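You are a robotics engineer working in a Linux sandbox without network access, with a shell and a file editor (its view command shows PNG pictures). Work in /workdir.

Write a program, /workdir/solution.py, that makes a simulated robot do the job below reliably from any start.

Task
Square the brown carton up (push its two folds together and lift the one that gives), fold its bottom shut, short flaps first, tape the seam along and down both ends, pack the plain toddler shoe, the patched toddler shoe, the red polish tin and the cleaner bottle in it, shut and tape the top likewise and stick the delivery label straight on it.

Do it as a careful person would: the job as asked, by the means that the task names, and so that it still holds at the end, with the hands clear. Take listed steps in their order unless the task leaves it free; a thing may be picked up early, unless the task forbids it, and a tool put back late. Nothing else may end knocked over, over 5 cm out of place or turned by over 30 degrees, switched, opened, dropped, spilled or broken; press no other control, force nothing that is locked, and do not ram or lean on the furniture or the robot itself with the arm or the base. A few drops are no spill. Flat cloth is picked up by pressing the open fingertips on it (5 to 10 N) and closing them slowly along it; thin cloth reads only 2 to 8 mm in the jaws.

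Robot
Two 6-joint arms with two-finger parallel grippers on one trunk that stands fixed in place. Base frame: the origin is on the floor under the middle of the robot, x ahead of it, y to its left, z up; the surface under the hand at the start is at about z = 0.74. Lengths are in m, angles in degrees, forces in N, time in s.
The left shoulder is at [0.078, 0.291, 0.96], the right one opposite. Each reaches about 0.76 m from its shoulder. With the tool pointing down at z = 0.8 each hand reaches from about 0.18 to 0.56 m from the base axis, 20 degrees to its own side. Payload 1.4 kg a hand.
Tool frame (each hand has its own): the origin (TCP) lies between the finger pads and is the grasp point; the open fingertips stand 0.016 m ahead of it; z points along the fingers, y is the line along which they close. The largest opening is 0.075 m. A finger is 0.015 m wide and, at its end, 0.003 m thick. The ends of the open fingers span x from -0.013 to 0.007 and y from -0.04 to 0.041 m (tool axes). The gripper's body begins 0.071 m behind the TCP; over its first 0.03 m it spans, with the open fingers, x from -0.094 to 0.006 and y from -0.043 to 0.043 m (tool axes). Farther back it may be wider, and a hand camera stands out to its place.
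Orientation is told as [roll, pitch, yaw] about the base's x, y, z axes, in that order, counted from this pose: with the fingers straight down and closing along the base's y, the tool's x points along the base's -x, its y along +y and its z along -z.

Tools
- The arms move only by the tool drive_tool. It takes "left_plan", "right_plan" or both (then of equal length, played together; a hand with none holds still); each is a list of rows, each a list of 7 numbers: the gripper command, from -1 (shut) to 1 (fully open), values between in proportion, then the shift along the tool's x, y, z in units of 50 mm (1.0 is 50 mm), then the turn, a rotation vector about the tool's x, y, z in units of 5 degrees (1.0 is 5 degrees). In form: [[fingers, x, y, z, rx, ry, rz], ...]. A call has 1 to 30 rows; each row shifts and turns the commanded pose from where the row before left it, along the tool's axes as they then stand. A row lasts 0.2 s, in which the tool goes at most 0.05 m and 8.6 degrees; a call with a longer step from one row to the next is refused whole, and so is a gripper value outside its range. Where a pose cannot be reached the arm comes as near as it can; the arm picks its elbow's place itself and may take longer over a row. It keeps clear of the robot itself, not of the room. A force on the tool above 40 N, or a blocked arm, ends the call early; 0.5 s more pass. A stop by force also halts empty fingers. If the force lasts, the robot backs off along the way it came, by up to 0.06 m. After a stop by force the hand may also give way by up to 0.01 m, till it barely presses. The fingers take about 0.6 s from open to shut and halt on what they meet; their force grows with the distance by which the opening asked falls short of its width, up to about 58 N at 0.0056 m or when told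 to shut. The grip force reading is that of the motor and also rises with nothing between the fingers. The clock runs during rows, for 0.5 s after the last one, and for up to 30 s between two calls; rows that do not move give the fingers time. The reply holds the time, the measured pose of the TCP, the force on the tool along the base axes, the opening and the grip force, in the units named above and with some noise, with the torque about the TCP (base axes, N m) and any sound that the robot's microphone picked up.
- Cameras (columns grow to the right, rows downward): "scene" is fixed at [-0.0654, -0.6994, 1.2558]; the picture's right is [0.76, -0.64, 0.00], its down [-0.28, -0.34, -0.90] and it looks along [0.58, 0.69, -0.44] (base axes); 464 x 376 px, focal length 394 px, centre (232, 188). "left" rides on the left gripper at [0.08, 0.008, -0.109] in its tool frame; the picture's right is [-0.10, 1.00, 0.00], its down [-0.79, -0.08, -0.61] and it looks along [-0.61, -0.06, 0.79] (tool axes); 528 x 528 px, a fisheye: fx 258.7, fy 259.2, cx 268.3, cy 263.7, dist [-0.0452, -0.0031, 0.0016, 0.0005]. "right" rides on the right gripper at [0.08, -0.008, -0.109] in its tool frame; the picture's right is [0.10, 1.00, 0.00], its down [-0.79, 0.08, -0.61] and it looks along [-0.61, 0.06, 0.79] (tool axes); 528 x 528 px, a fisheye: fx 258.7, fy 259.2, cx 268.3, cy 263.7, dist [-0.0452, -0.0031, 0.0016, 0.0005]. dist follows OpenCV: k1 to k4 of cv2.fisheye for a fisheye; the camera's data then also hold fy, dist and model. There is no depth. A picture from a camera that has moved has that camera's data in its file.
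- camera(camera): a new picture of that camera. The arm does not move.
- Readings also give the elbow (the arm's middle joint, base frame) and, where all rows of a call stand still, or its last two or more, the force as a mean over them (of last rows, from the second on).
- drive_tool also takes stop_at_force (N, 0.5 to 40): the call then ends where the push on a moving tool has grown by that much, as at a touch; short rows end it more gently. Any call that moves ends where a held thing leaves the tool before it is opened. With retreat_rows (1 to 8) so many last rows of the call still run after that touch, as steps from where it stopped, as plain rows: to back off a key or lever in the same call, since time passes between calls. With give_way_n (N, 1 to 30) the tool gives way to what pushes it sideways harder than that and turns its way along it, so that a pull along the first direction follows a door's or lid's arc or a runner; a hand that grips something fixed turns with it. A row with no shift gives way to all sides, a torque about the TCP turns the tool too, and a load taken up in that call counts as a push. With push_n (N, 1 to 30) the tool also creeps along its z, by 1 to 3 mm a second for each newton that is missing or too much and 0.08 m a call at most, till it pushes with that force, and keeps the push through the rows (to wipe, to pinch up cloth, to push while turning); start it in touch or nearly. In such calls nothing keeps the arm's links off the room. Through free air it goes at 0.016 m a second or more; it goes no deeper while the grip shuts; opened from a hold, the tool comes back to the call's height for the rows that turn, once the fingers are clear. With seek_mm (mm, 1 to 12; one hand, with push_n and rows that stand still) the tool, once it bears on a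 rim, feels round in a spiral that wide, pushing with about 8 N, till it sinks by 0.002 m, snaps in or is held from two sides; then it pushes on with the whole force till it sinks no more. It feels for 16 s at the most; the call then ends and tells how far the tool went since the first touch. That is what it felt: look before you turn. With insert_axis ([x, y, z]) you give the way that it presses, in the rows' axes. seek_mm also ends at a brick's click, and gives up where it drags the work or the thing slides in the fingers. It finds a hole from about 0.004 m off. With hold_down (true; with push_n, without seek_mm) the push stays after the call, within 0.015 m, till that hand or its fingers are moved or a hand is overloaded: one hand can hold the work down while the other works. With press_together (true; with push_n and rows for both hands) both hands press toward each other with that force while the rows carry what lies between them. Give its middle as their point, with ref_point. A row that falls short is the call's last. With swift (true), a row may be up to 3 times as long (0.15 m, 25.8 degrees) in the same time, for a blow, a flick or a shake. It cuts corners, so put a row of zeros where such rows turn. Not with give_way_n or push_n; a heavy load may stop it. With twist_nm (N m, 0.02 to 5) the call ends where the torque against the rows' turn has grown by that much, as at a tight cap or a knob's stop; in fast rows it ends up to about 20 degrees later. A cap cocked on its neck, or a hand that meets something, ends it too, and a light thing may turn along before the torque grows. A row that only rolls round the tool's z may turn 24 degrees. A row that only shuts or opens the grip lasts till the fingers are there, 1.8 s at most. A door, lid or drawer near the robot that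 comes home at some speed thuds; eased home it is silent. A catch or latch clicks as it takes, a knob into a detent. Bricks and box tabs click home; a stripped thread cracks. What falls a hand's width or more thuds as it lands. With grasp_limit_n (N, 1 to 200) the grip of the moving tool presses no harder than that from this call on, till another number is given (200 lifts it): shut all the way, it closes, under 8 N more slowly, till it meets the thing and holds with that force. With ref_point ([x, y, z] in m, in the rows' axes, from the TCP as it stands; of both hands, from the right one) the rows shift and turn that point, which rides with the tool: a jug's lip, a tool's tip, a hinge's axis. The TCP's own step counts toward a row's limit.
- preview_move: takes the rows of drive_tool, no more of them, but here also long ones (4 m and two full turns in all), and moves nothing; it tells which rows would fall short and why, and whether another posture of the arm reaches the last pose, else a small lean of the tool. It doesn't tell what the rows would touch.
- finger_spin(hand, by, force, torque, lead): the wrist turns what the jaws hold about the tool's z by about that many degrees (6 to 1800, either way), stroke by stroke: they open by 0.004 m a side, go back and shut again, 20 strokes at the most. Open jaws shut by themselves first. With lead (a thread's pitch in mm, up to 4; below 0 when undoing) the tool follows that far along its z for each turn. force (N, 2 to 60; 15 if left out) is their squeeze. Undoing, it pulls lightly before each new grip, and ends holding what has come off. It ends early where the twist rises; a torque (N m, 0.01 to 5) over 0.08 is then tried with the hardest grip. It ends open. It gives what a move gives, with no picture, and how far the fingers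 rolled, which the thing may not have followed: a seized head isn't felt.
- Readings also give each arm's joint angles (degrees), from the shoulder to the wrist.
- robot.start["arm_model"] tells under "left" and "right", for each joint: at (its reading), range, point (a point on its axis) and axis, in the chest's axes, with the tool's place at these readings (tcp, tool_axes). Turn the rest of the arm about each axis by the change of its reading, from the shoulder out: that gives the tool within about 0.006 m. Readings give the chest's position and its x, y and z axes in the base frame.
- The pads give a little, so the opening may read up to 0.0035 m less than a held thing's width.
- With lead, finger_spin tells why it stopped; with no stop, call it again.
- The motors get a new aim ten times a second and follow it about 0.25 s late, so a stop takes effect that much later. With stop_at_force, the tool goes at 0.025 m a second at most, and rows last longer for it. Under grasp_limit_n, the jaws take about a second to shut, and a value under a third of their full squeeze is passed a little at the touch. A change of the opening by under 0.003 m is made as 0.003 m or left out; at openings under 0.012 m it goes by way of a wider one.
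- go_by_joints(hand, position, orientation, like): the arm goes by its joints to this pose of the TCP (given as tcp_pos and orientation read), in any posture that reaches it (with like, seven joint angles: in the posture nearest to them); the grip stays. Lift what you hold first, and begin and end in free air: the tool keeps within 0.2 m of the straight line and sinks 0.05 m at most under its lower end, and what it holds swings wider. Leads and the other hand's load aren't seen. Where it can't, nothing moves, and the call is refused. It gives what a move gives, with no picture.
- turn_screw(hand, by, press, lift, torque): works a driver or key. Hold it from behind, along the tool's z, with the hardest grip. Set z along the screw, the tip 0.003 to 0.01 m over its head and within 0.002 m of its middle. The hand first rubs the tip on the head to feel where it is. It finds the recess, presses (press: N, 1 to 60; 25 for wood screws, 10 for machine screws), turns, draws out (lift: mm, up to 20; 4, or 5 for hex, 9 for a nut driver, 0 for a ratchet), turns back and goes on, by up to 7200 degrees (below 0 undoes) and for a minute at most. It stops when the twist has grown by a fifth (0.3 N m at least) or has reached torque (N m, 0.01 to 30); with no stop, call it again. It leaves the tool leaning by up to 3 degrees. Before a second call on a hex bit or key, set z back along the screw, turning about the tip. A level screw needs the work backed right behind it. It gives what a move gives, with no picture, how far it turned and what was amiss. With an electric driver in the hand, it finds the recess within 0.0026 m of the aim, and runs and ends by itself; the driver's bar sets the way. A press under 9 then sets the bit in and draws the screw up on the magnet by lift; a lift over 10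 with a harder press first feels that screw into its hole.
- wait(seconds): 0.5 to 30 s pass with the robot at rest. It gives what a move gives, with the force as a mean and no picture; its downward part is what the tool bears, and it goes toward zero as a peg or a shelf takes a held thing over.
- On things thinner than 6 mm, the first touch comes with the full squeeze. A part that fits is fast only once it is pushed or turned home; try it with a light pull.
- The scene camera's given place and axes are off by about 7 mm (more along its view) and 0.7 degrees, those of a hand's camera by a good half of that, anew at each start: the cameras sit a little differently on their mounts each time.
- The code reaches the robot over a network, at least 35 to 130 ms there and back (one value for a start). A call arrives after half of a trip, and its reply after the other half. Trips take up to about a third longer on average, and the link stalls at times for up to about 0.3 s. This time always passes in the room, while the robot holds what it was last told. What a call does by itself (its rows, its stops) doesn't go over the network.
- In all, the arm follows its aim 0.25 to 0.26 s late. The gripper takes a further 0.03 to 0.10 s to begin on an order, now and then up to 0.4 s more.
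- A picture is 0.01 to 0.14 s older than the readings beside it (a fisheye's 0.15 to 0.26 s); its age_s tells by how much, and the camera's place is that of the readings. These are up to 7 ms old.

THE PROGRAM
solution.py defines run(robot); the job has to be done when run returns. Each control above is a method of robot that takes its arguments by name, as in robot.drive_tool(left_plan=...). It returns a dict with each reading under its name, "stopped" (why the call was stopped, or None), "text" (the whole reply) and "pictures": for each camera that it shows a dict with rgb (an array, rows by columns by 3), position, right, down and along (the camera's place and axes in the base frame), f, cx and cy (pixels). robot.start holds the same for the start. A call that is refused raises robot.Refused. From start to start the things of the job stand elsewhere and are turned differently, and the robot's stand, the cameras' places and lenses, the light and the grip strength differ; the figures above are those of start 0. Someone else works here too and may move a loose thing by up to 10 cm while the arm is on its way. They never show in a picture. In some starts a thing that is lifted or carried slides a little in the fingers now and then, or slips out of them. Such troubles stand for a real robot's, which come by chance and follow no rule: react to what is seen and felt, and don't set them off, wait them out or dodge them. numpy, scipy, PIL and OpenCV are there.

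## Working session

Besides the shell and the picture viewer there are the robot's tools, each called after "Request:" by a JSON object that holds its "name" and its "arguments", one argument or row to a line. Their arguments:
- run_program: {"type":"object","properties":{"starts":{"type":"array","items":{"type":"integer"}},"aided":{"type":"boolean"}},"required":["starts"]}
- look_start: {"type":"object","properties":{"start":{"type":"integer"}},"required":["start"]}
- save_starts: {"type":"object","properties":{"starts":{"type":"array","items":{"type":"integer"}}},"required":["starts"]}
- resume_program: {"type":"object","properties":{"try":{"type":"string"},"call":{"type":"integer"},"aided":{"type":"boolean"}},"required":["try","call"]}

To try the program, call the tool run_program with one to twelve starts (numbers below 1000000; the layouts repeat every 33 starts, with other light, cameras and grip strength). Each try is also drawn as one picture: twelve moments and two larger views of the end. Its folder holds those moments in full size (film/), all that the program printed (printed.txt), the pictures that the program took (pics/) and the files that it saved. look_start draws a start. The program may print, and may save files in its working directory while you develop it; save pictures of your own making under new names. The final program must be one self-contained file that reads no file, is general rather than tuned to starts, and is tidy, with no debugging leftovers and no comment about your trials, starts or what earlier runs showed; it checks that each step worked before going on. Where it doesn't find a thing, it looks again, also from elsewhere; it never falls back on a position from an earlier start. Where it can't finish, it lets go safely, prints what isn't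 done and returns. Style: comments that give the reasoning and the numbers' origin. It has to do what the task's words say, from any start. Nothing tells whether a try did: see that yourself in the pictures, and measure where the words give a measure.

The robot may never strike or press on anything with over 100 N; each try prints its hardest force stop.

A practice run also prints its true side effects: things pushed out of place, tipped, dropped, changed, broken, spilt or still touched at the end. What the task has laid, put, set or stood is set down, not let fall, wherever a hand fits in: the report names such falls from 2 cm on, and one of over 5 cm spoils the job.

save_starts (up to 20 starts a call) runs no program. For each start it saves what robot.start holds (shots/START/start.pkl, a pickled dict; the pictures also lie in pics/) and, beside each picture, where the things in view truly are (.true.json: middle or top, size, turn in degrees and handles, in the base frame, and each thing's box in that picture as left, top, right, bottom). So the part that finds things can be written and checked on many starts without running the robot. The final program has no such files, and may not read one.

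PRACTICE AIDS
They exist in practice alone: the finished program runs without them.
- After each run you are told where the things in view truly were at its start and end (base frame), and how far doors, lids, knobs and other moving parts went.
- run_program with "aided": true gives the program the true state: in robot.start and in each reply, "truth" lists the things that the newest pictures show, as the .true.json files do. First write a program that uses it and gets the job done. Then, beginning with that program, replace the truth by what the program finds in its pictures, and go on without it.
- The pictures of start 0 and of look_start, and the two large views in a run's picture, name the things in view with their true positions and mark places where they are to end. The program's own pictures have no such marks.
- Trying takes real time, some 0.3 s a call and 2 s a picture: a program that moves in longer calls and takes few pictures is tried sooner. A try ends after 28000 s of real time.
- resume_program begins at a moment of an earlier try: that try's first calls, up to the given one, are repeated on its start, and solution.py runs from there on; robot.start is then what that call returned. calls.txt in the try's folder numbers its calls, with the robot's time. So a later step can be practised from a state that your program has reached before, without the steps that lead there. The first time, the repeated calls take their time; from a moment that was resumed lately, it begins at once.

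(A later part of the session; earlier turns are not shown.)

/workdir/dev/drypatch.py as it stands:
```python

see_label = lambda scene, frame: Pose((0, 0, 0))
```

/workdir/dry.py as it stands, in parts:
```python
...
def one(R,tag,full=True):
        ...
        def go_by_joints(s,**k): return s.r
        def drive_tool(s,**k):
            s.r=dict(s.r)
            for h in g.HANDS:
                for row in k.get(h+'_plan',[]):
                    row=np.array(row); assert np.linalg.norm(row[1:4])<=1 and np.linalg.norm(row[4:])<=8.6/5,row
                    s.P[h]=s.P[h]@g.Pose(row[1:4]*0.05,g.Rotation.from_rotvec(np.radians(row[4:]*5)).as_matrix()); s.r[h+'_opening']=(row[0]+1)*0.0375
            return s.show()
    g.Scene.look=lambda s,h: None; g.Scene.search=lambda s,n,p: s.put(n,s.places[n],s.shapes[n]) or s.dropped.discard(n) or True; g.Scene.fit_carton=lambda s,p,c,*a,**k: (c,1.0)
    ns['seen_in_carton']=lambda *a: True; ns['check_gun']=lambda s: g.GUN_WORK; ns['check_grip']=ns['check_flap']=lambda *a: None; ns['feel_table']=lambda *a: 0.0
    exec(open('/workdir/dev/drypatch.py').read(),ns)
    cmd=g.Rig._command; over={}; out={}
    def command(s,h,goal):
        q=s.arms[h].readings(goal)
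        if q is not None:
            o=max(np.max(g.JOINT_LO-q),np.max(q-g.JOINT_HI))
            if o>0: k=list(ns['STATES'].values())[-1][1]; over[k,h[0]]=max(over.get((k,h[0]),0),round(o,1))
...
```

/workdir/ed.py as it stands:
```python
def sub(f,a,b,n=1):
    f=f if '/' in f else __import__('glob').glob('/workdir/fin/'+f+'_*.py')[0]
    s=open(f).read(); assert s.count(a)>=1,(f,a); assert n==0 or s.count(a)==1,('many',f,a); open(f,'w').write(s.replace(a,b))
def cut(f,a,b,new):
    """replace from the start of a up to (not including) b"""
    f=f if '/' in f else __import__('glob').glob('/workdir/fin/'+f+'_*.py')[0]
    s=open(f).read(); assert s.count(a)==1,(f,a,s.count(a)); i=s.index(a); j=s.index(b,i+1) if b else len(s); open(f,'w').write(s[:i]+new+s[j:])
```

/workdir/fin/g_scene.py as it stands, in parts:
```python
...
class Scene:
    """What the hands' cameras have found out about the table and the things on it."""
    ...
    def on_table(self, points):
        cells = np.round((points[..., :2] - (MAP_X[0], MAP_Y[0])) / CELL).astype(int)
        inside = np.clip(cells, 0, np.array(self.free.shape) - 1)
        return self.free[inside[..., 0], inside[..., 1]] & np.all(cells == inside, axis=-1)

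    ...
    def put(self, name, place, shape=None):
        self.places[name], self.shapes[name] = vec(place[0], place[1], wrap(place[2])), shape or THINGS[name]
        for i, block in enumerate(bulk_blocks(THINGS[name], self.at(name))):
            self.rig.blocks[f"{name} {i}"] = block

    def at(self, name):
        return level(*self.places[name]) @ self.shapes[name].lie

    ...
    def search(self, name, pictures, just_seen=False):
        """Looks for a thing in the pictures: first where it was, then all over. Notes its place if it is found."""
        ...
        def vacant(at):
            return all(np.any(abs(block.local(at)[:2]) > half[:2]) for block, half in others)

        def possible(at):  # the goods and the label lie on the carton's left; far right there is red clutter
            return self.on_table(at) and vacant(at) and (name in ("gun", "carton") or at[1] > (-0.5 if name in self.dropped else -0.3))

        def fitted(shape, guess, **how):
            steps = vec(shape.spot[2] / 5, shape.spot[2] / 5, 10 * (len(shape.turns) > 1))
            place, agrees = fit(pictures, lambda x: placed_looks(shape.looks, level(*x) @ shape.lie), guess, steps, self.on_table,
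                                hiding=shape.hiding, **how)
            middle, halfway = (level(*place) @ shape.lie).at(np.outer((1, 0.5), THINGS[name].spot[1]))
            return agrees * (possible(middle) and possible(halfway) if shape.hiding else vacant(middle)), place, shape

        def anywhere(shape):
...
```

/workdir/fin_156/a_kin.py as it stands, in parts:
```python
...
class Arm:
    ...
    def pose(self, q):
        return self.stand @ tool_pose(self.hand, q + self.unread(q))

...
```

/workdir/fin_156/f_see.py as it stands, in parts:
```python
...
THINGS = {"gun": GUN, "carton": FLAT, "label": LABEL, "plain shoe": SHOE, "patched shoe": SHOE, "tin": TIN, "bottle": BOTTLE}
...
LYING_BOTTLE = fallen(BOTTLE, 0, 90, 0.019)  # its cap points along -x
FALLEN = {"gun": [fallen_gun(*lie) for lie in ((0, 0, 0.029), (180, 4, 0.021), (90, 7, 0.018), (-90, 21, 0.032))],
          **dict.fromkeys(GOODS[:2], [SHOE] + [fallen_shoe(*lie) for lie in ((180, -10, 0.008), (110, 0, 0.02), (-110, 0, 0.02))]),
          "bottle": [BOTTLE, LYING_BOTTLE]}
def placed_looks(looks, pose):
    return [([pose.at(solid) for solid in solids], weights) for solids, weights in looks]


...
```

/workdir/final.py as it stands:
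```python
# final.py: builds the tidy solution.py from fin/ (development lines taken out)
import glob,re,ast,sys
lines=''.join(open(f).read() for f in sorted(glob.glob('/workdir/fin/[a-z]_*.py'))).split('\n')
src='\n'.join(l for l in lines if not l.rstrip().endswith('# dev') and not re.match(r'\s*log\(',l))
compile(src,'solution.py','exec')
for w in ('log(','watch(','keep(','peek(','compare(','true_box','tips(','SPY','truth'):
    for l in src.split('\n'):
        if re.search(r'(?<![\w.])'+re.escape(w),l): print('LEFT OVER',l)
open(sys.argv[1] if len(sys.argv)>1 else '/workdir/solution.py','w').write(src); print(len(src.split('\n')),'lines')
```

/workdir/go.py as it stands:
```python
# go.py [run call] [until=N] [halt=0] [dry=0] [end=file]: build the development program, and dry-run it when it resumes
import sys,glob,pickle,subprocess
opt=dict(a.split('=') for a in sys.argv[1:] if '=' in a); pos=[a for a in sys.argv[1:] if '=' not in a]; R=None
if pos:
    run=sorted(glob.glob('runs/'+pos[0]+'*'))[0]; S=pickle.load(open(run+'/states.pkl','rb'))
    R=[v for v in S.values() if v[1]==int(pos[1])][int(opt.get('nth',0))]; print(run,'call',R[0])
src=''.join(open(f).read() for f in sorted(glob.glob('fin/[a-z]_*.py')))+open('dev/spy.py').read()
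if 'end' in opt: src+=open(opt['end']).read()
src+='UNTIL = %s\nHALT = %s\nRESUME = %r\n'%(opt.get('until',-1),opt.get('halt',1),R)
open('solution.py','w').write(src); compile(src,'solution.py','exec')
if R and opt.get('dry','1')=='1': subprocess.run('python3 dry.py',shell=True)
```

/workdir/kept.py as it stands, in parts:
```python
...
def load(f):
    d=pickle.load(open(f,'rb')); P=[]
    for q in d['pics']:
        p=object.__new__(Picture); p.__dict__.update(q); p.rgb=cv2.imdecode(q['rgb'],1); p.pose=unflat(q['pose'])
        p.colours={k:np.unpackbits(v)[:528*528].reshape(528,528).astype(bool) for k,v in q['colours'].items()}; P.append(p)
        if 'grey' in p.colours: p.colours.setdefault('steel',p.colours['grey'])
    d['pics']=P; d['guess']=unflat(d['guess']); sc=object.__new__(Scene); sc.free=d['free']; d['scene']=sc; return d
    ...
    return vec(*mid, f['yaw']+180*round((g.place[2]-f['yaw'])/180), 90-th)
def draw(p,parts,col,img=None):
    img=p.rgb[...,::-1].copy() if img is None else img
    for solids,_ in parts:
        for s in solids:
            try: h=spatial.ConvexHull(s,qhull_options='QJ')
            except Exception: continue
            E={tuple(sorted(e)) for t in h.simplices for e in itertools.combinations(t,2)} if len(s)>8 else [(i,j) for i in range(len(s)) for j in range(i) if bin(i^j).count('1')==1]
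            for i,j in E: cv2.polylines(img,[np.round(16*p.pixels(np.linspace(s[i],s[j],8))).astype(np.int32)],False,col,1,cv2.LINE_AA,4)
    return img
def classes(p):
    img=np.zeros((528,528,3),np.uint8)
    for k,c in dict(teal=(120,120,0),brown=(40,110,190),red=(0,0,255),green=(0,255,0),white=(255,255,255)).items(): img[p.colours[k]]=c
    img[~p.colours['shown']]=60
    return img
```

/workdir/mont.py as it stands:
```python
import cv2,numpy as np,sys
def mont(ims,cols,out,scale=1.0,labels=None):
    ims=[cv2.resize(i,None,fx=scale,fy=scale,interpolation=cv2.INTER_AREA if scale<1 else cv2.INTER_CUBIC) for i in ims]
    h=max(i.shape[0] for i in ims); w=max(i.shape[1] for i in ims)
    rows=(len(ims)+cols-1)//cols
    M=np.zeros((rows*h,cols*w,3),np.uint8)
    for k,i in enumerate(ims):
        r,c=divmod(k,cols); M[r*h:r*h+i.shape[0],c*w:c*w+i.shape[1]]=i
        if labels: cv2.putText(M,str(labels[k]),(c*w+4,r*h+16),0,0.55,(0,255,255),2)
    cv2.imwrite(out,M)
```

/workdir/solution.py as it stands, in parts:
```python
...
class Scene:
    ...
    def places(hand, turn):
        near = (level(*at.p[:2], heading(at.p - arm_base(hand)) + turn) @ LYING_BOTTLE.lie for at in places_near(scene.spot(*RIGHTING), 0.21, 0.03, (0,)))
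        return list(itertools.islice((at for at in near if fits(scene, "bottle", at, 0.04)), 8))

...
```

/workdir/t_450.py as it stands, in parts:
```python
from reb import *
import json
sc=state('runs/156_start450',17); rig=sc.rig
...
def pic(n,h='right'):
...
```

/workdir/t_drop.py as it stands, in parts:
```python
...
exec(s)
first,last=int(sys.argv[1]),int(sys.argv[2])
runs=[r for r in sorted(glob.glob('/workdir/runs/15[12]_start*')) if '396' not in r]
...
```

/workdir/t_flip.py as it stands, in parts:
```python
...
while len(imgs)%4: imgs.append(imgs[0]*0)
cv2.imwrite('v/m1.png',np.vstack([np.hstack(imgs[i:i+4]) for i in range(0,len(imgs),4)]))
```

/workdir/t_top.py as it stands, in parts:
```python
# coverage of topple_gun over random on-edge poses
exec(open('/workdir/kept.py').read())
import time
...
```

```bash
cd /workdir && python3 - <<'E'
from ed import *
sub('g','''            return agrees * (possible(middle) and possible(halfway) if shape.hiding else vacant(middle)), place, shape
''','''            has_room = (possible if shape.hiding else vacant)(middle) and (shape is THINGS[name] or possible(halfway))
            return agrees * has_room, place, shape
''')
E
cat > t_450b.py <<'E'
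exec(open('t_450.py').read().split("P=[pic")[0])
P=[pic(602),pic(605)]; L=pic(578,'left')
for Q in ([L,P[0]],[L,P[1]],[L,*P]):
  for shape in FALLEN['bottle']:
    FALLEN0=FALLEN['bottle']; FALLEN['bottle']=[shape]
    sc.put('bottle',(0.739,0.019,206),LYING_BOTTLE); sc.dropped.add('bottle'); sc.search('bottle',Q); FALLEN['bottle']=FALLEN0
    if Q[1] is P[0] and len(Q)==2:
        globals().setdefault('ims',[]).extend(cv2.resize(draw(p,placed_looks(shape.looks,sc.at('bottle')),(255,0,255))[40:340,120:420],None,fx=1.6,fy=1.6) for p in Q)
ims+= [cv2.resize(classes(p)[40:340,120:420],None,fx=1.6,fy=1.6) for p in (L,P[0])]
cv2.imwrite('v/m1.png',np.vstack([np.hstack(ims[0::2]),np.hstack(ims[1::2])]))
E
python3 - <<'E'
s=open('/workdir/kept.py').read(); open('/workdir/t_450b.py','w').write("from reb import *\n"+s[s.index('def draw'):]+open('/workdir/t_450b.py').read()) if False else None
t=open('/workdir/t_450b.py').read(); open('/workdir/t_450b.py','w').write("from reb import *\n"+s[s.index('def draw'):]+t)
E
timeout 200 python3 t_450b.py; grep -n "FALLEN\|fallen_gun(" fin/*.py | cut -c1-160
```

```text
   search bottle 0.709 0.004 0 q0.57 
   search bottle 0.744 -0.016 329 q0.23 [1. 0. 0.]
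   search bottle 0.708 0.004 0 q0.58 
   search bottle 0.822 0.047 11 q0.41 [1. 0. 0.]
   search bottle 0.708 0.004 0 q0.58 
   search bottle 0.822 0.047 11 q0.41 [1. 0. 0.]
fin/f_see.py:179:def fallen_gun(roll, pitch, height):
fin/f_see.py:195:FALLEN = {"gun": [fallen_gun(*lie) for lie in ((0, 0, 0.029), (180, 4, 0.021), (90, 7, 0.018), (-90, 21, 0.032))],
fin/g_scene.py:204:            agrees, place, shape = max(map(anywhere, FALLEN.get(name, [shape])), key=lambda t: t[0])
```

View /workdir/v/m1.png

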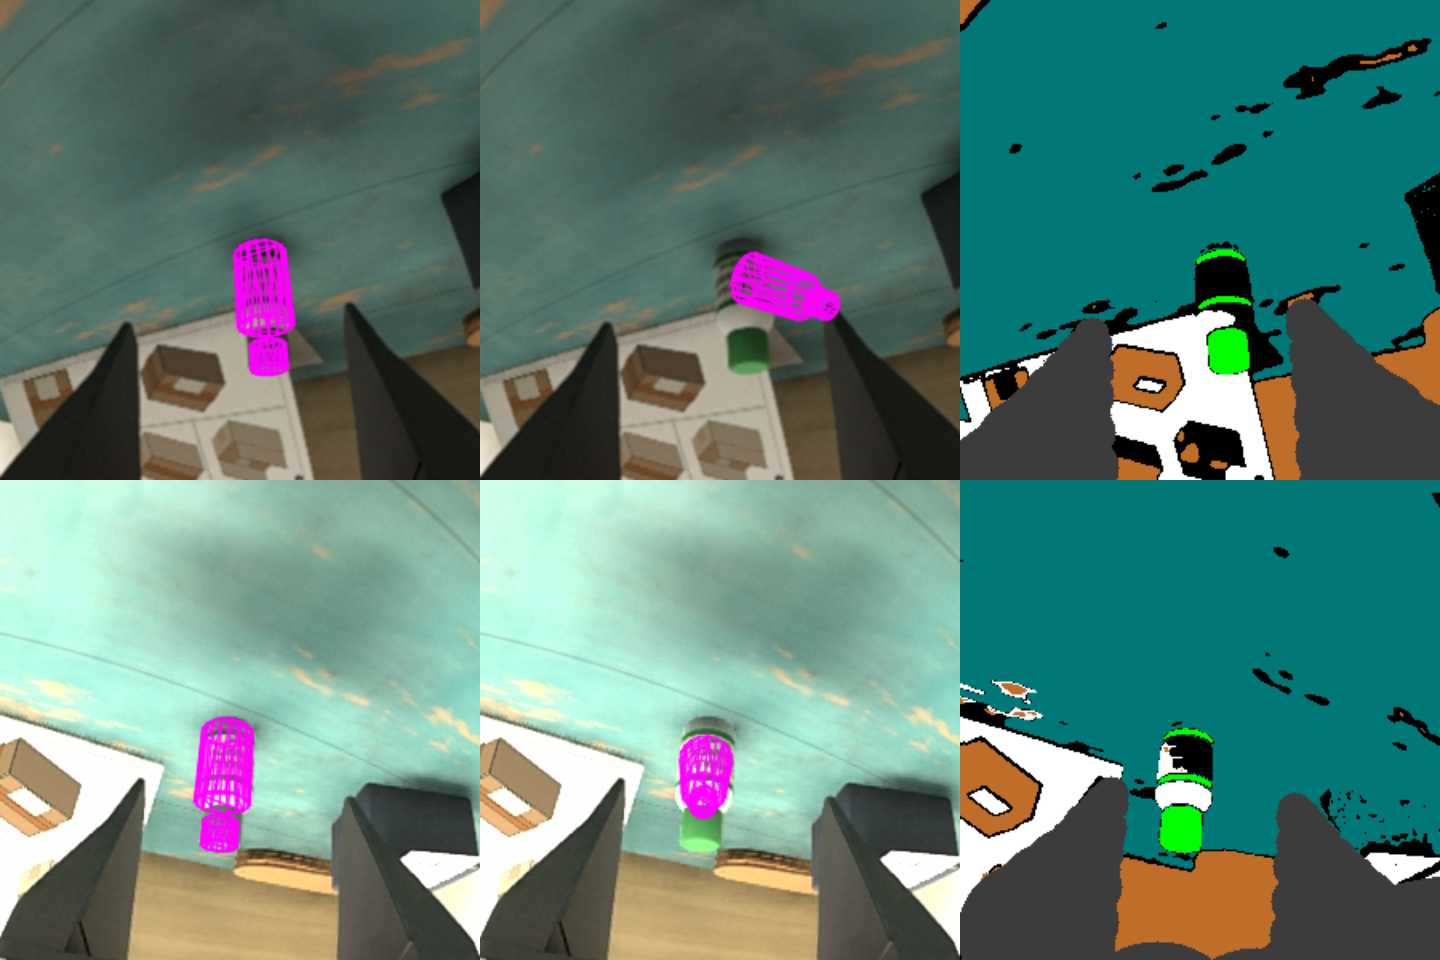

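```bash
cd /workdir && python3 - <<'E'
from ed import *
sub('g','''            return self.on_table(at) and vacant(at) and (name in ("gun", "carton") or at[1] > (-0.5 if name in self.dropped else -0.3))
''','''            strayed = name in self.dropped or self.attempts[name] > 1
            return self.on_table(at) and vacant(at) and (name in ("gun", "carton") or at[1] > (-0.5 if strayed else -0.3))
''')
E
python3 go.py halt=0 && cat > t_450c.py <<'E'
s=open('t_drop.py').read().split("first,last=")[0]; exec(s)
R=[v for v in pickle.load(open('/workdir/runs/156_start450/states.pkl','rb')).values() if v[1]==17][0]
def hook(g,ns):
    ns['UNTIL']=18; res=ns['resumed']; n=[0]
    def look(s,h):
        print('look',h,s.rig.pose(h).p.round(2)); return h
    def search(s,name,p,*a):
        if name=='bottle' and name in s.dropped:
            if len(set(p))==2: s.put(name,(0.705,0.003,0))
            else: s.put(name,(0.739,0.019,206),g.LYING_BOTTLE)
        else: s.put(name,s.places[name],s.shapes[name])
        s.dropped.discard(name); return True
    g.Scene.look=look; g.Scene.search=search
    def resumed(sc):
        k=res(sc); sc=ns['SPY'].scene; sc.dropped.add('bottle'); sc.attempts['bottle']=1; return k
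    ns['resumed']=resumed
print('\n'.join(l for l in one(R,'x450').split('\n') if not l.startswith('#')))
E
timeout 250 python3 t_450c.py | cut -c1-150; sed -i 's/g.Scene.search=lambda s,n,p:/g.Scene.search=lambda s,n,p,*a:/' dry.py
```

```text
look right [ 0.59 -0.04  0.86]
look right [ 0.52 -0.07  0.97]
look right [ 0.27 -0.35  0.99]
look right [ 0.27 -0.23  0.99]
look left [0.56 0.11 0.93]
look right [ 0.57 -0.05  0.93]
look left [0.59 0.05 0.86]
look left [0.66 0.   0.87]
look right [ 0.27 -0.35  0.99]
look right [ 0.27 -0.23  0.99]
look right [ 0.39 -0.07  0.91]
look right [ 0.42 -0.06  0.86]
look right [ 0.4  -0.28  1.03]
== 17 pack the bottle  call 811 t0 cpu1
TROUBLE  no way is found to reach the bottle | bring < pack
   carton 0.398 -0.290 98 shear -2 q1.00
== 17 pack the bottle  call 818 t0 cpu1
   best carry the bottle  1
   carton 0.398 -0.290 98 shear -2 q1.00
   best grip the bottle  1
   packed 
== 18 bring the carton between the hands  call 851 t0 cpu3
```

```bash
cd /workdir && python3 final.py && python3 unused.py solution.py && cp solution.py final_158.py && cp -r fin fin_158
```

```text
LEFT OVER     """log(red / green) and log(blue / green) of each pixel: they hardly change with light and shade."""
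2526 lines
unused top ['run']
attrs never read set()
longest line 161
```

Request:
{"name": "run_program", "arguments": {
  "starts": [450,457,458,459,460,461,462,463,464,465,466,467]
}}

```text
start 450: the program ran to its end; ended at 1399 s after 772 calls; force stops 0; side effects: none; picture: runs/158_start450/film.png
truly, at the start (base frame, m): brown carton middle [0.485, -0.061, 0.742], turned -77.0 degrees; plain toddler shoe middle [0.532, 0.259, 0.761], turned 151.0 degrees; brown carton inside top [0.437, -0.072, 0.828], turned -77.0 degrees; patched toddler shoe middle [0.43, 0.127, 0.761], turned -94.0 degrees; red polish tin middle [0.561, 0.136, 0.752], turned -93.0 degrees; cleaner bottle middle [0.704, 0.004, 0.784], turned 91.0 degrees; delivery label middle [0.696, 0.203, 0.815], turned -66.0 degrees; brown carton left bottom flap middle [0.385, -0.049, 0.749], turned to 0.0 degrees (shut 90.0, open 0.0); brown carton front bottom flap middle [0.389, -0.084, 0.742], turned to 0.0 degrees (shut 90.0, open 0.0); brown carton left wall middle [0.477, -0.026, 0.749], turned to 2.0 degrees (shut 90.0, open 0.0); brown carton back bottom flap middle [0.429, -0.249, 0.752], turned to 0.0 degrees (shut 90.0, open 0.0); brown carton right bottom flap middle [0.441, -0.282, 0.745], turned to -0.0 degrees (shut 90.0, open 0.0); brown carton back wall middle [0.525, -0.226, 0.752], turned to 178.0 degrees (shut 90.0, open 0.0); brown carton left top flap middle [0.569, -0.004, 0.749], turned to 0.0 degrees (shut 90.0, open 0.0); brown carton front top flap middle [0.581, -0.037, 0.742], turned to 0.0 degrees (shut 90.0, open 0.0); brown carton right wall middle [0.533, -0.26, 0.745], turned to 2.0 degrees (shut 90.0, open 0.0)
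truly, at the end (base frame, m): brown carton middle [0.487, -0.055, 0.797], turned -49.0 degrees; delivery label middle [0.375, -0.127, 0.855], turned -142.0 degrees; brown carton back top flap middle [0.385, -0.136, 0.853], turned to 90.2 degrees (shut 90.0, open 0.0); brown carton right top flap middle [0.472, -0.168, 0.848], turned to 91.3 degrees (shut 90.0, open 0.0); brown carton back wall middle [0.352, -0.164, 0.797], turned to 87.9 degrees (shut 90.0, open 0.0); brown carton right wall middle [0.499, -0.202, 0.797], turned to 92.1 degrees (shut 90.0, open 0.0); brown carton front top flap middle [0.455, -0.084, 0.853], turned to 90.2 degrees (shut 90.0, open 0.0)
truly, parts that move: brown carton left bottom flap turns from 90 (shut) to 0 (open) degrees: 0 at the start, 0 to 153.7 on the way, 89.7 at the end; brown carton front bottom flap turns from 90 (shut) to 0 (open) degrees: 0 at the start, -1.5 to 90.3 on the way, 90 at the end; brown carton left wall turns from 90 (shut) to 0 (open) degrees: 2 at the start, 2 to 135 on the way, 92.1 at the end; brown carton back bottom flap turns from 90 (shut) to 0 (open) degrees: 0 at the start, -9.7 to 90.3 on the way, 90 at the end; brown carton right bottom flap turns from 90 (shut) to 0 (open) degrees: -0 at the start, -0 to 148 on the way, 89.7 at the end; brown carton back wall turns from 90 (shut) to 0 (open) degrees: 178 at the start, 45 to 178 on the way, 87.9 at the end; brown carton left top flap turns from 90 (shut) to 0 (open) degrees: 0 at the start, 0 to 145.2 on the way, 90 at the end; brown carton front top flap turns from 90 (shut) to 0 (open) degrees: 0 at the start, -10.2 to 90.3 on the way, 90.2 at the end
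Trying to tape the bottom: the gun is not in the right hand as it should be
Trying to have the tape gun ready: the gun is not in the right hand as it should be

start 457: the program ran to its end; ended at 1255 s after 676 calls; force stops 0; side effects: none; picture: runs/158_start457/film.png
truly, at the start (base frame, m): plain toddler shoe middle [0.364, 0.226, 0.761], turned -142.0 degrees; brown carton inside top [0.433, -0.147, 0.828], turned -95.0 degrees; patched toddler shoe middle [0.35, 0.074, 0.761], turned 74.0 degrees; red polish tin middle [0.509, 0.031, 0.752], turned 54.0 degrees; cleaner bottle middle [0.616, 0.0, 0.784], turned -15.0 degrees; delivery label middle [0.565, 0.185, 0.815], turned -90.0 degrees; brown carton left bottom flap middle [0.391, -0.107, 0.749], turned to 0.0 degrees (shut 90.0, open 0.0); brown carton front bottom flap middle [0.384, -0.142, 0.742], turned to 0.0 degrees (shut 90.0, open 0.0); brown carton left wall middle [0.486, -0.116, 0.749], turned to 2.0 degrees (shut 90.0, open 0.0); brown carton back bottom flap middle [0.369, -0.311, 0.752], turned to 0.0 degrees (shut 90.0, open 0.0); brown carton right bottom flap middle [0.369, -0.346, 0.745], turned to -0.0 degrees (shut 90.0, open 0.0); brown carton back wall middle [0.467, -0.32, 0.752], turned to 178.0 degrees (shut 90.0, open 0.0); brown carton left top flap middle [0.58, -0.125, 0.749], turned to 0.0 degrees (shut 90.0, open 0.0); label feeder middle [0.591, 0.185, 0.777], turned -90.0 degrees; brown carton front top flap middle [0.581, -0.16, 0.742], turned to 0.0 degrees (shut 90.0, open 0.0); brown carton right wall middle [0.464, -0.355, 0.745], turned to 2.0 degrees (shut 90.0, open 0.0)
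truly, at the end (base frame, m): brown carton middle [0.487, -0.058, 0.797], turned -49.0 degrees; delivery label middle [0.384, -0.136, 0.855], turned -140.0 degrees; brown carton back top flap middle [0.384, -0.138, 0.853], turned to 90.2 degrees (shut 90.0, open 0.0); brown carton right top flap middle [0.471, -0.171, 0.847], turned to 92.6 degrees (shut 90.0, open 0.0); brown carton back wall middle [0.351, -0.166, 0.797], turned to 87.9 degrees (shut 90.0, open 0.0); brown carton right wall middle [0.498, -0.205, 0.797], turned to 92.1 degrees (shut 90.0, open 0.0); brown carton front top flap middle [0.454, -0.086, 0.853], turned to 90.2 degrees (shut 90.0, open 0.0); brown carton left top flap middle [0.367, -0.053, 0.849], turned to 90.0 degrees (shut 90.0, open 0.0)
truly, parts that move: brown carton left bottom flap turns from 90 (shut) to 0 (open) degrees: 0 at the start, 0 to 155.2 on the way, 89.7 at the end; brown carton front bottom flap turns from 90 (shut) to 0 (open) degrees: 0 at the start, -2.2 to 90.3 on the way, 90 at the end; brown carton left wall turns from 90 (shut) to 0 (open) degrees: 2 at the start, 2 to 135 on the way, 92.1 at the end; brown carton back bottom flap turns from 90 (shut) to 0 (open) degrees: 0 at the start, -9.8 to 90.3 on the way, 90 at the end; brown carton right bottom flap turns from 90 (shut) to 0 (open) degrees: -0 at the start, -0 to 145.1 on the way, 89.7 at the end; brown carton back wall turns from 90 (shut) to 0 (open) degrees: 178 at the start, 45 to 178 on the way, 87.9 at the end; brown carton left top flap turns from 90 (shut) to 0 (open) degrees: 0 at the start, 0 to 144.6 on the way, 90 at the end; brown carton front top flap turns from 90 (shut) to 0 (open) degrees: 0 at the start, -10.7 to 90.3 on the way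, 90.2 at the end

start 458: the program ran to its end; ended at 1296 s after 663 calls; force stops 0; side effects: none; picture: runs/158_start458/film.png
truly, at the start (base frame, m): brown carton middle [0.483, -0.136, 0.742], turned -74.0 degrees; plain toddler shoe middle [0.384, 0.288, 0.761], turned 82.0 degrees; brown carton inside top [0.435, -0.15, 0.828], turned -74.0 degrees; patched toddler shoe middle [0.37, 0.109, 0.761], turned -95.0 degrees; red polish tin middle [0.512, 0.077, 0.752], turned -62.0 degrees; cleaner bottle middle [0.688, 0.015, 0.784], turned -162.0 degrees; delivery label middle [0.557, 0.272, 0.815], turned -96.0 degrees; brown carton left bottom flap middle [0.382, -0.128, 0.749], turned to 0.0 degrees (shut 90.0, open 0.0); brown carton front bottom flap middle [0.388, -0.163, 0.742], turned to 0.0 degrees (shut 90.0, open 0.0); brown carton left wall middle [0.473, -0.102, 0.749], turned to 2.0 degrees (shut 90.0, open 0.0); brown carton back bottom flap middle [0.435, -0.326, 0.752], turned to 0.0 degrees (shut 90.0, open 0.0); brown carton left top flap middle [0.565, -0.076, 0.749], turned to 0.0 degrees (shut 90.0, open 0.0); brown carton front top flap middle [0.578, -0.108, 0.742], turned to 0.0 degrees (shut 90.0, open 0.0); brown carton right bottom flap middle [0.449, -0.359, 0.745], turned to -0.0 degrees (shut 90.0, open 0.0); brown carton back wall middle [0.53, -0.299, 0.752], turned to 178.0 degrees (shut 90.0, open 0.0); brown carton back top flap middle [0.625, -0.272, 0.752], turned to 0.0 degrees (shut 90.0, open 0.0)
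truly, at the end (base frame, m): delivery label middle [0.396, -0.129, 0.855], turned -139.0 degrees; brown carton back top flap middle [0.396, -0.132, 0.853], turned to 90.2 degrees (shut 90.0, open 0.0); brown carton right top flap middle [0.484, -0.163, 0.848], turned to 91.0 degrees (shut 90.0, open 0.0); brown carton back wall middle [0.363, -0.16, 0.797], turned to 87.9 degrees (shut 90.0, open 0.0); brown carton right wall middle [0.511, -0.197, 0.797], turned to 92.1 degrees (shut 90.0, open 0.0); brown carton front top flap middle [0.466, -0.079, 0.853], turned to 90.2 degrees (shut 90.0, open 0.0)
truly, parts that move: brown carton left bottom flap turns from 90 (shut) to 0 (open) degrees: 0 at the start, 0 to 155.2 on the way, 89.7 at the end; brown carton front bottom flap turns from 90 (shut) to 0 (open) degrees: 0 at the start, -1.7 to 90.3 on the way, 90 at the end; brown carton left wall turns from 90 (shut) to 0 (open) degrees: 2 at the start, 2 to 135 on the way, 92.1 at the end; brown carton back bottom flap turns from 90 (shut) to 0 (open) degrees: 0 at the start, -10 to 90.3 on the way, 90 at the end; brown carton left top flap turns from 90 (shut) to 0 (open) degrees: 0 at the start, 0 to 144.8 on the way, 90 at the end; brown carton front top flap turns from 90 (shut) to 0 (open) degrees: 0 at the start, -10.6 to 90.3 on the way, 90.2 at the end; brown carton right bottom flap turns from 90 (shut) to 0 (open) degrees: -0 at the start, -0 to 144.9 on the way, 89.7 at the end; brown carton back wall turns from 90 (shut) to 0 (open) degrees: 178 at the start, 45 to 178 on the way, 87.9 at the end

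start 459: the program ran to its end; ended at 1325 s after 728 calls; force stops 0; side effects: none; picture: runs/158_start459/film.png
truly, at the start (base frame, m): brown carton middle [0.49, -0.038, 0.742], turned -74.0 degrees; plain toddler shoe middle [0.471, 0.313, 0.761], turned -102.0 degrees; brown carton inside top [0.442, -0.052, 0.828], turned -74.0 degrees; patched toddler shoe middle [0.467, 0.16, 0.761], turned -98.0 degrees; red polish tin middle [0.675, 0.086, 0.752], turned -117.0 degrees; cleaner bottle middle [0.561, 0.399, 0.784], turned -156.0 degrees; delivery label middle [0.614, 0.29, 0.815], turned -85.0 degrees; brown carton left bottom flap middle [0.389, -0.03, 0.749], turned to 0.0 degrees (shut 90.0, open 0.0); brown carton front bottom flap middle [0.395, -0.065, 0.742], turned to 0.0 degrees (shut 90.0, open 0.0); brown carton left wall middle [0.48, -0.004, 0.749], turned to 2.0 degrees (shut 90.0, open 0.0); brown carton back bottom flap middle [0.442, -0.228, 0.752], turned to 0.0 degrees (shut 90.0, open 0.0); brown carton right bottom flap middle [0.455, -0.261, 0.745], turned to -0.0 degrees (shut 90.0, open 0.0); brown carton left top flap middle [0.571, 0.022, 0.749], turned to 0.0 degrees (shut 90.0, open 0.0); brown carton back wall middle [0.537, -0.201, 0.752], turned to 178.0 degrees (shut 90.0, open 0.0); brown carton front top flap middle [0.585, -0.01, 0.742], turned to 0.0 degrees (shut 90.0, open 0.0); brown carton right wall middle [0.547, -0.235, 0.745], turned to 2.0 degrees (shut 90.0, open 0.0)
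truly, at the end (base frame, m): brown carton middle [0.53, -0.052, 0.797], turned -44.0 degrees; delivery label middle [0.435, -0.14, 0.855], turned -135.0 degrees; brown carton back top flap middle [0.434, -0.141, 0.853], turned to 90.2 degrees (shut 90.0, open 0.0); brown carton right top flap middle [0.525, -0.165, 0.849], turned to 90.7 degrees (shut 90.0, open 0.0); brown carton back wall middle [0.404, -0.172, 0.797], turned to 87.9 degrees (shut 90.0, open 0.0); brown carton left top flap middle [0.409, -0.058, 0.849], turned to 90.0 degrees (shut 90.0, open 0.0); brown carton front top flap middle [0.5, -0.082, 0.853], turned to 90.2 degrees (shut 90.0, open 0.0)
truly, parts that move: brown carton left bottom flap turns from 90 (shut) to 0 (open) degrees: 0 at the start, 0 to 155.2 on the way, 89.7 at the end; brown carton front bottom flap turns from 90 (shut) to 0 (open) degrees: 0 at the start, -3 to 90.3 on the way, 90 at the end; brown carton left wall turns from 90 (shut) to 0 (open) degrees: 2 at the start, 2 to 135 on the way, 92.1 at the end; brown carton back bottom flap turns from 90 (shut) to 0 (open) degrees: 0 at the start, -9.9 to 90.3 on the way, 90 at the end; brown carton right bottom flap turns from 90 (shut) to 0 (open) degrees: -0 at the start, -0 to 144.3 on the way, 89.7 at the end; brown carton left top flap turns from 90 (shut) to 0 (open) degrees: 0 at the start, 0 to 146.1 on the way, 90 at the end; brown carton back wall turns from 90 (shut) to 0 (open) degrees: 178 at the start, 45 to 178 on the way, 87.9 at the end; brown carton front top flap turns from 90 (shut) to 0 (open) degrees: 0 at the start, -11.9 to 90.3 on the way, 90.2 at the end
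Trying to pack the patched shoe: a move was stopped: stopped in row 4 (right hand): the held thing left the tool; the commanded pose is now the measured one

start 460: the program ran to its end; ended at 1290 s after 693 calls; force stops 0; side effects: none; picture: runs/158_start460/film.png
truly, at the start (base frame, m): brown carton middle [0.311, -0.137, 0.742], turned -71.0 degrees; plain toddler shoe middle [0.294, 0.234, 0.761], turned 50.0 degrees; brown carton inside top [0.264, -0.153, 0.828], turned -71.0 degrees; patched toddler shoe middle [0.328, 0.074, 0.761], turned -92.0 degrees; red polish tin middle [0.499, -0.016, 0.752], turned 160.0 degrees; cleaner bottle middle [0.596, 0.079, 0.784], turned -68.0 degrees; delivery label middle [0.458, 0.184, 0.815], turned -94.0 degrees; brown carton left wall middle [0.299, -0.104, 0.749], turned to 2.0 degrees (shut 90.0, open 0.0); brown carton left bottom flap middle [0.21, -0.135, 0.749], turned to 0.0 degrees (shut 90.0, open 0.0); brown carton front bottom flap middle [0.218, -0.169, 0.742], turned to 0.0 degrees (shut 90.0, open 0.0); brown carton left top flap middle [0.389, -0.073, 0.749], turned to 0.0 degrees (shut 90.0, open 0.0); brown carton front top flap middle [0.404, -0.105, 0.742], turned to 0.0 degrees (shut 90.0, open 0.0); label feeder middle [0.484, 0.182, 0.777], turned -94.0 degrees; brown carton back wall middle [0.366, -0.298, 0.752], turned to 178.0 degrees (shut 90.0, open 0.0); brown carton back bottom flap middle [0.273, -0.33, 0.752], turned to 0.0 degrees (shut 90.0, open 0.0); brown carton back top flap middle [0.46, -0.265, 0.752], turned to 0.0 degrees (shut 90.0, open 0.0)
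truly, at the end (base frame, m): brown carton middle [0.492, -0.059, 0.797], turned -50.0 degrees; delivery label middle [0.388, -0.138, 0.855], turned -141.0 degrees; brown carton back top flap middle [0.388, -0.138, 0.853], turned to 90.2 degrees (shut 90.0, open 0.0); brown carton right top flap middle [0.475, -0.172, 0.848], turned to 92.2 degrees (shut 90.0, open 0.0); brown carton back wall middle [0.355, -0.166, 0.797], turned to 87.9 degrees (shut 90.0, open 0.0); brown carton front top flap middle [0.459, -0.087, 0.853], turned to 90.3 degrees (shut 90.0, open 0.0); brown carton right wall middle [0.502, -0.206, 0.797], turned to 92.1 degrees (shut 90.0, open 0.0); label feeder middle [0.484, 0.182, 0.777], turned -94.0 degrees
truly, parts that move: brown carton left wall turns from 90 (shut) to 0 (open) degrees: 2 at the start, 2 to 135 on the way, 92.1 at the end; brown carton left bottom flap turns from 90 (shut) to 0 (open) degrees: 0 at the start, 0 to 153.8 on the way, 89.7 at the end; brown carton front bottom flap turns from 90 (shut) to 0 (open) degrees: 0 at the start, -2.2 to 90.3 on the way, 90.2 at the end; brown carton left top flap turns from 90 (shut) to 0 (open) degrees: 0 at the start, 0 to 145.6 on the way, 90 at the end; brown carton front top flap turns from 90 (shut) to 0 (open) degrees: 0 at the start, -11.2 to 90.3 on the way, 90.3 at the end; brown carton back wall turns from 90 (shut) to 0 (open) degrees: 178 at the start, 45 to 178 on the way, 87.9 at the end; brown carton back bottom flap turns from 90 (shut) to 0 (open) degrees: 0 at the start, -10.2 to 90.3 on the way, 90 at the end; brown carton back top flap turns from 90 (shut) to 0 (open) degrees: 0 at the start, -10.1 to 90.3 on the way, 90.2 at the end

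start 461: the program ran to its end; ended at 1392 s after 743 calls; force stops 0; side effects: none; picture: runs/158_start461/film.png
truly, at the start (base frame, m): plain toddler shoe middle [0.311, 0.214, 0.761], turned -81.0 degrees; brown carton inside top [0.428, -0.154, 0.828], turned -93.0 degrees; patched toddler shoe middle [0.344, 0.099, 0.761], turned -91.0 degrees; red polish tin middle [0.515, 0.06, 0.752], turned -111.0 degrees; cleaner bottle middle [0.615, 0.015, 0.784], turned -71.0 degrees; delivery label middle [0.524, 0.23, 0.815], turned -57.0 degrees; brown carton left bottom flap middle [0.385, -0.117, 0.749], turned to 0.0 degrees (shut 90.0, open 0.0); brown carton front bottom flap middle [0.379, -0.152, 0.742], turned to 0.0 degrees (shut 90.0, open 0.0); brown carton back bottom flap middle [0.37, -0.321, 0.752], turned to 0.0 degrees (shut 90.0, open 0.0); brown carton left wall middle [0.48, -0.122, 0.749], turned to 2.0 degrees (shut 90.0, open 0.0); brown carton right bottom flap middle [0.372, -0.357, 0.745], turned to -0.0 degrees (shut 90.0, open 0.0); brown carton back wall middle [0.469, -0.326, 0.752], turned to 178.0 degrees (shut 90.0, open 0.0); brown carton right wall middle [0.467, -0.362, 0.745], turned to 2.0 degrees (shut 90.0, open 0.0); brown carton left top flap middle [0.575, -0.127, 0.749], turned to 0.0 degrees (shut 90.0, open 0.0); brown carton front top flap middle [0.577, -0.162, 0.742], turned to 0.0 degrees (shut 90.0, open 0.0); brown carton back top flap middle [0.568, -0.332, 0.752], turned to 0.0 degrees (shut 90.0, open 0.0)
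truly, at the end (base frame, m): brown carton middle [0.489, -0.045, 0.797], turned -49.0 degrees; delivery label middle [0.388, -0.125, 0.855], turned -138.0 degrees; brown carton back top flap middle [0.387, -0.126, 0.853], turned to 90.2 degrees (shut 90.0, open 0.0); brown carton right top flap middle [0.475, -0.158, 0.848], turned to 91.7 degrees (shut 90.0, open 0.0); brown carton back wall middle [0.355, -0.155, 0.797], turned to 87.9 degrees (shut 90.0, open 0.0); brown carton right wall middle [0.502, -0.192, 0.797], turned to 92.1 degrees (shut 90.0, open 0.0); brown carton front top flap middle [0.457, -0.073, 0.853], turned to 90.2 degrees (shut 90.0, open 0.0); label feeder middle [0.546, 0.244, 0.777], turned -57.0 degrees
truly, parts that move: brown carton left bottom flap turns from 90 (shut) to 0 (open) degrees: 0 at the start, 0 to 153.2 on the way, 89.7 at the end; brown carton front bottom flap turns from 90 (shut) to 0 (open) degrees: 0 at the start, -2.1 to 90.3 on the way, 90 at the end; brown carton back bottom flap turns from 90 (shut) to 0 (open) degrees: 0 at the start, -10.3 to 90.3 on the way, 90 at the end; brown carton left wall turns from 90 (shut) to 0 (open) degrees: 2 at the start, 2 to 135 on the way, 92.1 at the end; brown carton right bottom flap turns from 90 (shut) to 0 (open) degrees: -0 at the start, -0 to 144.8 on the way, 89.7 at the end; brown carton back wall turns from 90 (shut) to 0 (open) degrees: 178 at the start, 45 to 178 on the way, 87.9 at the end; brown carton right wall turns from 90 (shut) to 0 (open) degrees: 2 at the start, 2 to 135 on the way, 92.1 at the end; brown carton left top flap turns from 90 (shut) to 0 (open) degrees: 0 at the start, 0 to 144.2 on the way, 90 at the end
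Trying to put the tape gun aside again: a move was stopped: stopped in row 7 (right hand): the held thing left the tool; the commanded pose is now the measured one

start 462: the program ran to its end; ended at 1350 s after 724 calls; force stops 0; side effects: none; picture: runs/158_start462/film.png
truly, at the start (base frame, m): plain toddler shoe middle [0.385, 0.166, 0.761], turned -88.0 degrees; brown carton inside top [0.426, -0.129, 0.828], turned -95.0 degrees; patched toddler shoe middle [0.385, 0.074, 0.761], turned -91.0 degrees; red polish tin middle [0.431, 0.267, 0.752], turned 167.0 degrees; cleaner bottle middle [0.687, 0.007, 0.784], turned 69.0 degrees; delivery label middle [0.565, 0.185, 0.815], turned -90.0 degrees; brown carton left bottom flap middle [0.384, -0.089, 0.749], turned to 0.0 degrees (shut 90.0, open 0.0); brown carton front bottom flap middle [0.377, -0.124, 0.742], turned to 0.0 degrees (shut 90.0, open 0.0); brown carton back bottom flap middle [0.361, -0.293, 0.752], turned to 0.0 degrees (shut 90.0, open 0.0); brown carton left wall middle [0.479, -0.098, 0.749], turned to 2.0 degrees (shut 90.0, open 0.0); brown carton right bottom flap middle [0.362, -0.328, 0.745], turned to -0.0 degrees (shut 90.0, open 0.0); brown carton back wall middle [0.459, -0.302, 0.752], turned to 178.0 degrees (shut 90.0, open 0.0); brown carton right wall middle [0.456, -0.338, 0.745], turned to 2.0 degrees (shut 90.0, open 0.0); brown carton left top flap middle [0.573, -0.107, 0.749], turned to 0.0 degrees (shut 90.0, open 0.0); brown carton front top flap middle [0.574, -0.143, 0.742], turned to 0.0 degrees (shut 90.0, open 0.0); brown carton back top flap middle [0.558, -0.312, 0.752], turned to 0.0 degrees (shut 90.0, open 0.0)
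truly, at the end (base frame, m): brown carton middle [0.498, -0.051, 0.797], turned -48.0 degrees; delivery label middle [0.403, -0.134, 0.855], turned -139.0 degrees; brown carton back top flap middle [0.397, -0.133, 0.853], turned to 90.3 degrees (shut 90.0, open 0.0); brown carton right top flap middle [0.485, -0.164, 0.848], turned to 92.2 degrees (shut 90.0, open 0.0); brown carton back wall middle [0.364, -0.162, 0.797], turned to 87.9 degrees (shut 90.0, open 0.0); brown carton right wall middle [0.512, -0.198, 0.797], turned to 92.1 degrees (shut 90.0, open 0.0); brown carton front top flap middle [0.466, -0.08, 0.853], turned to 90.2 degrees (shut 90.0, open 0.0); brown carton left top flap middle [0.378, -0.049, 0.849], turned to 90.0 degrees (shut 90.0, open 0.0)
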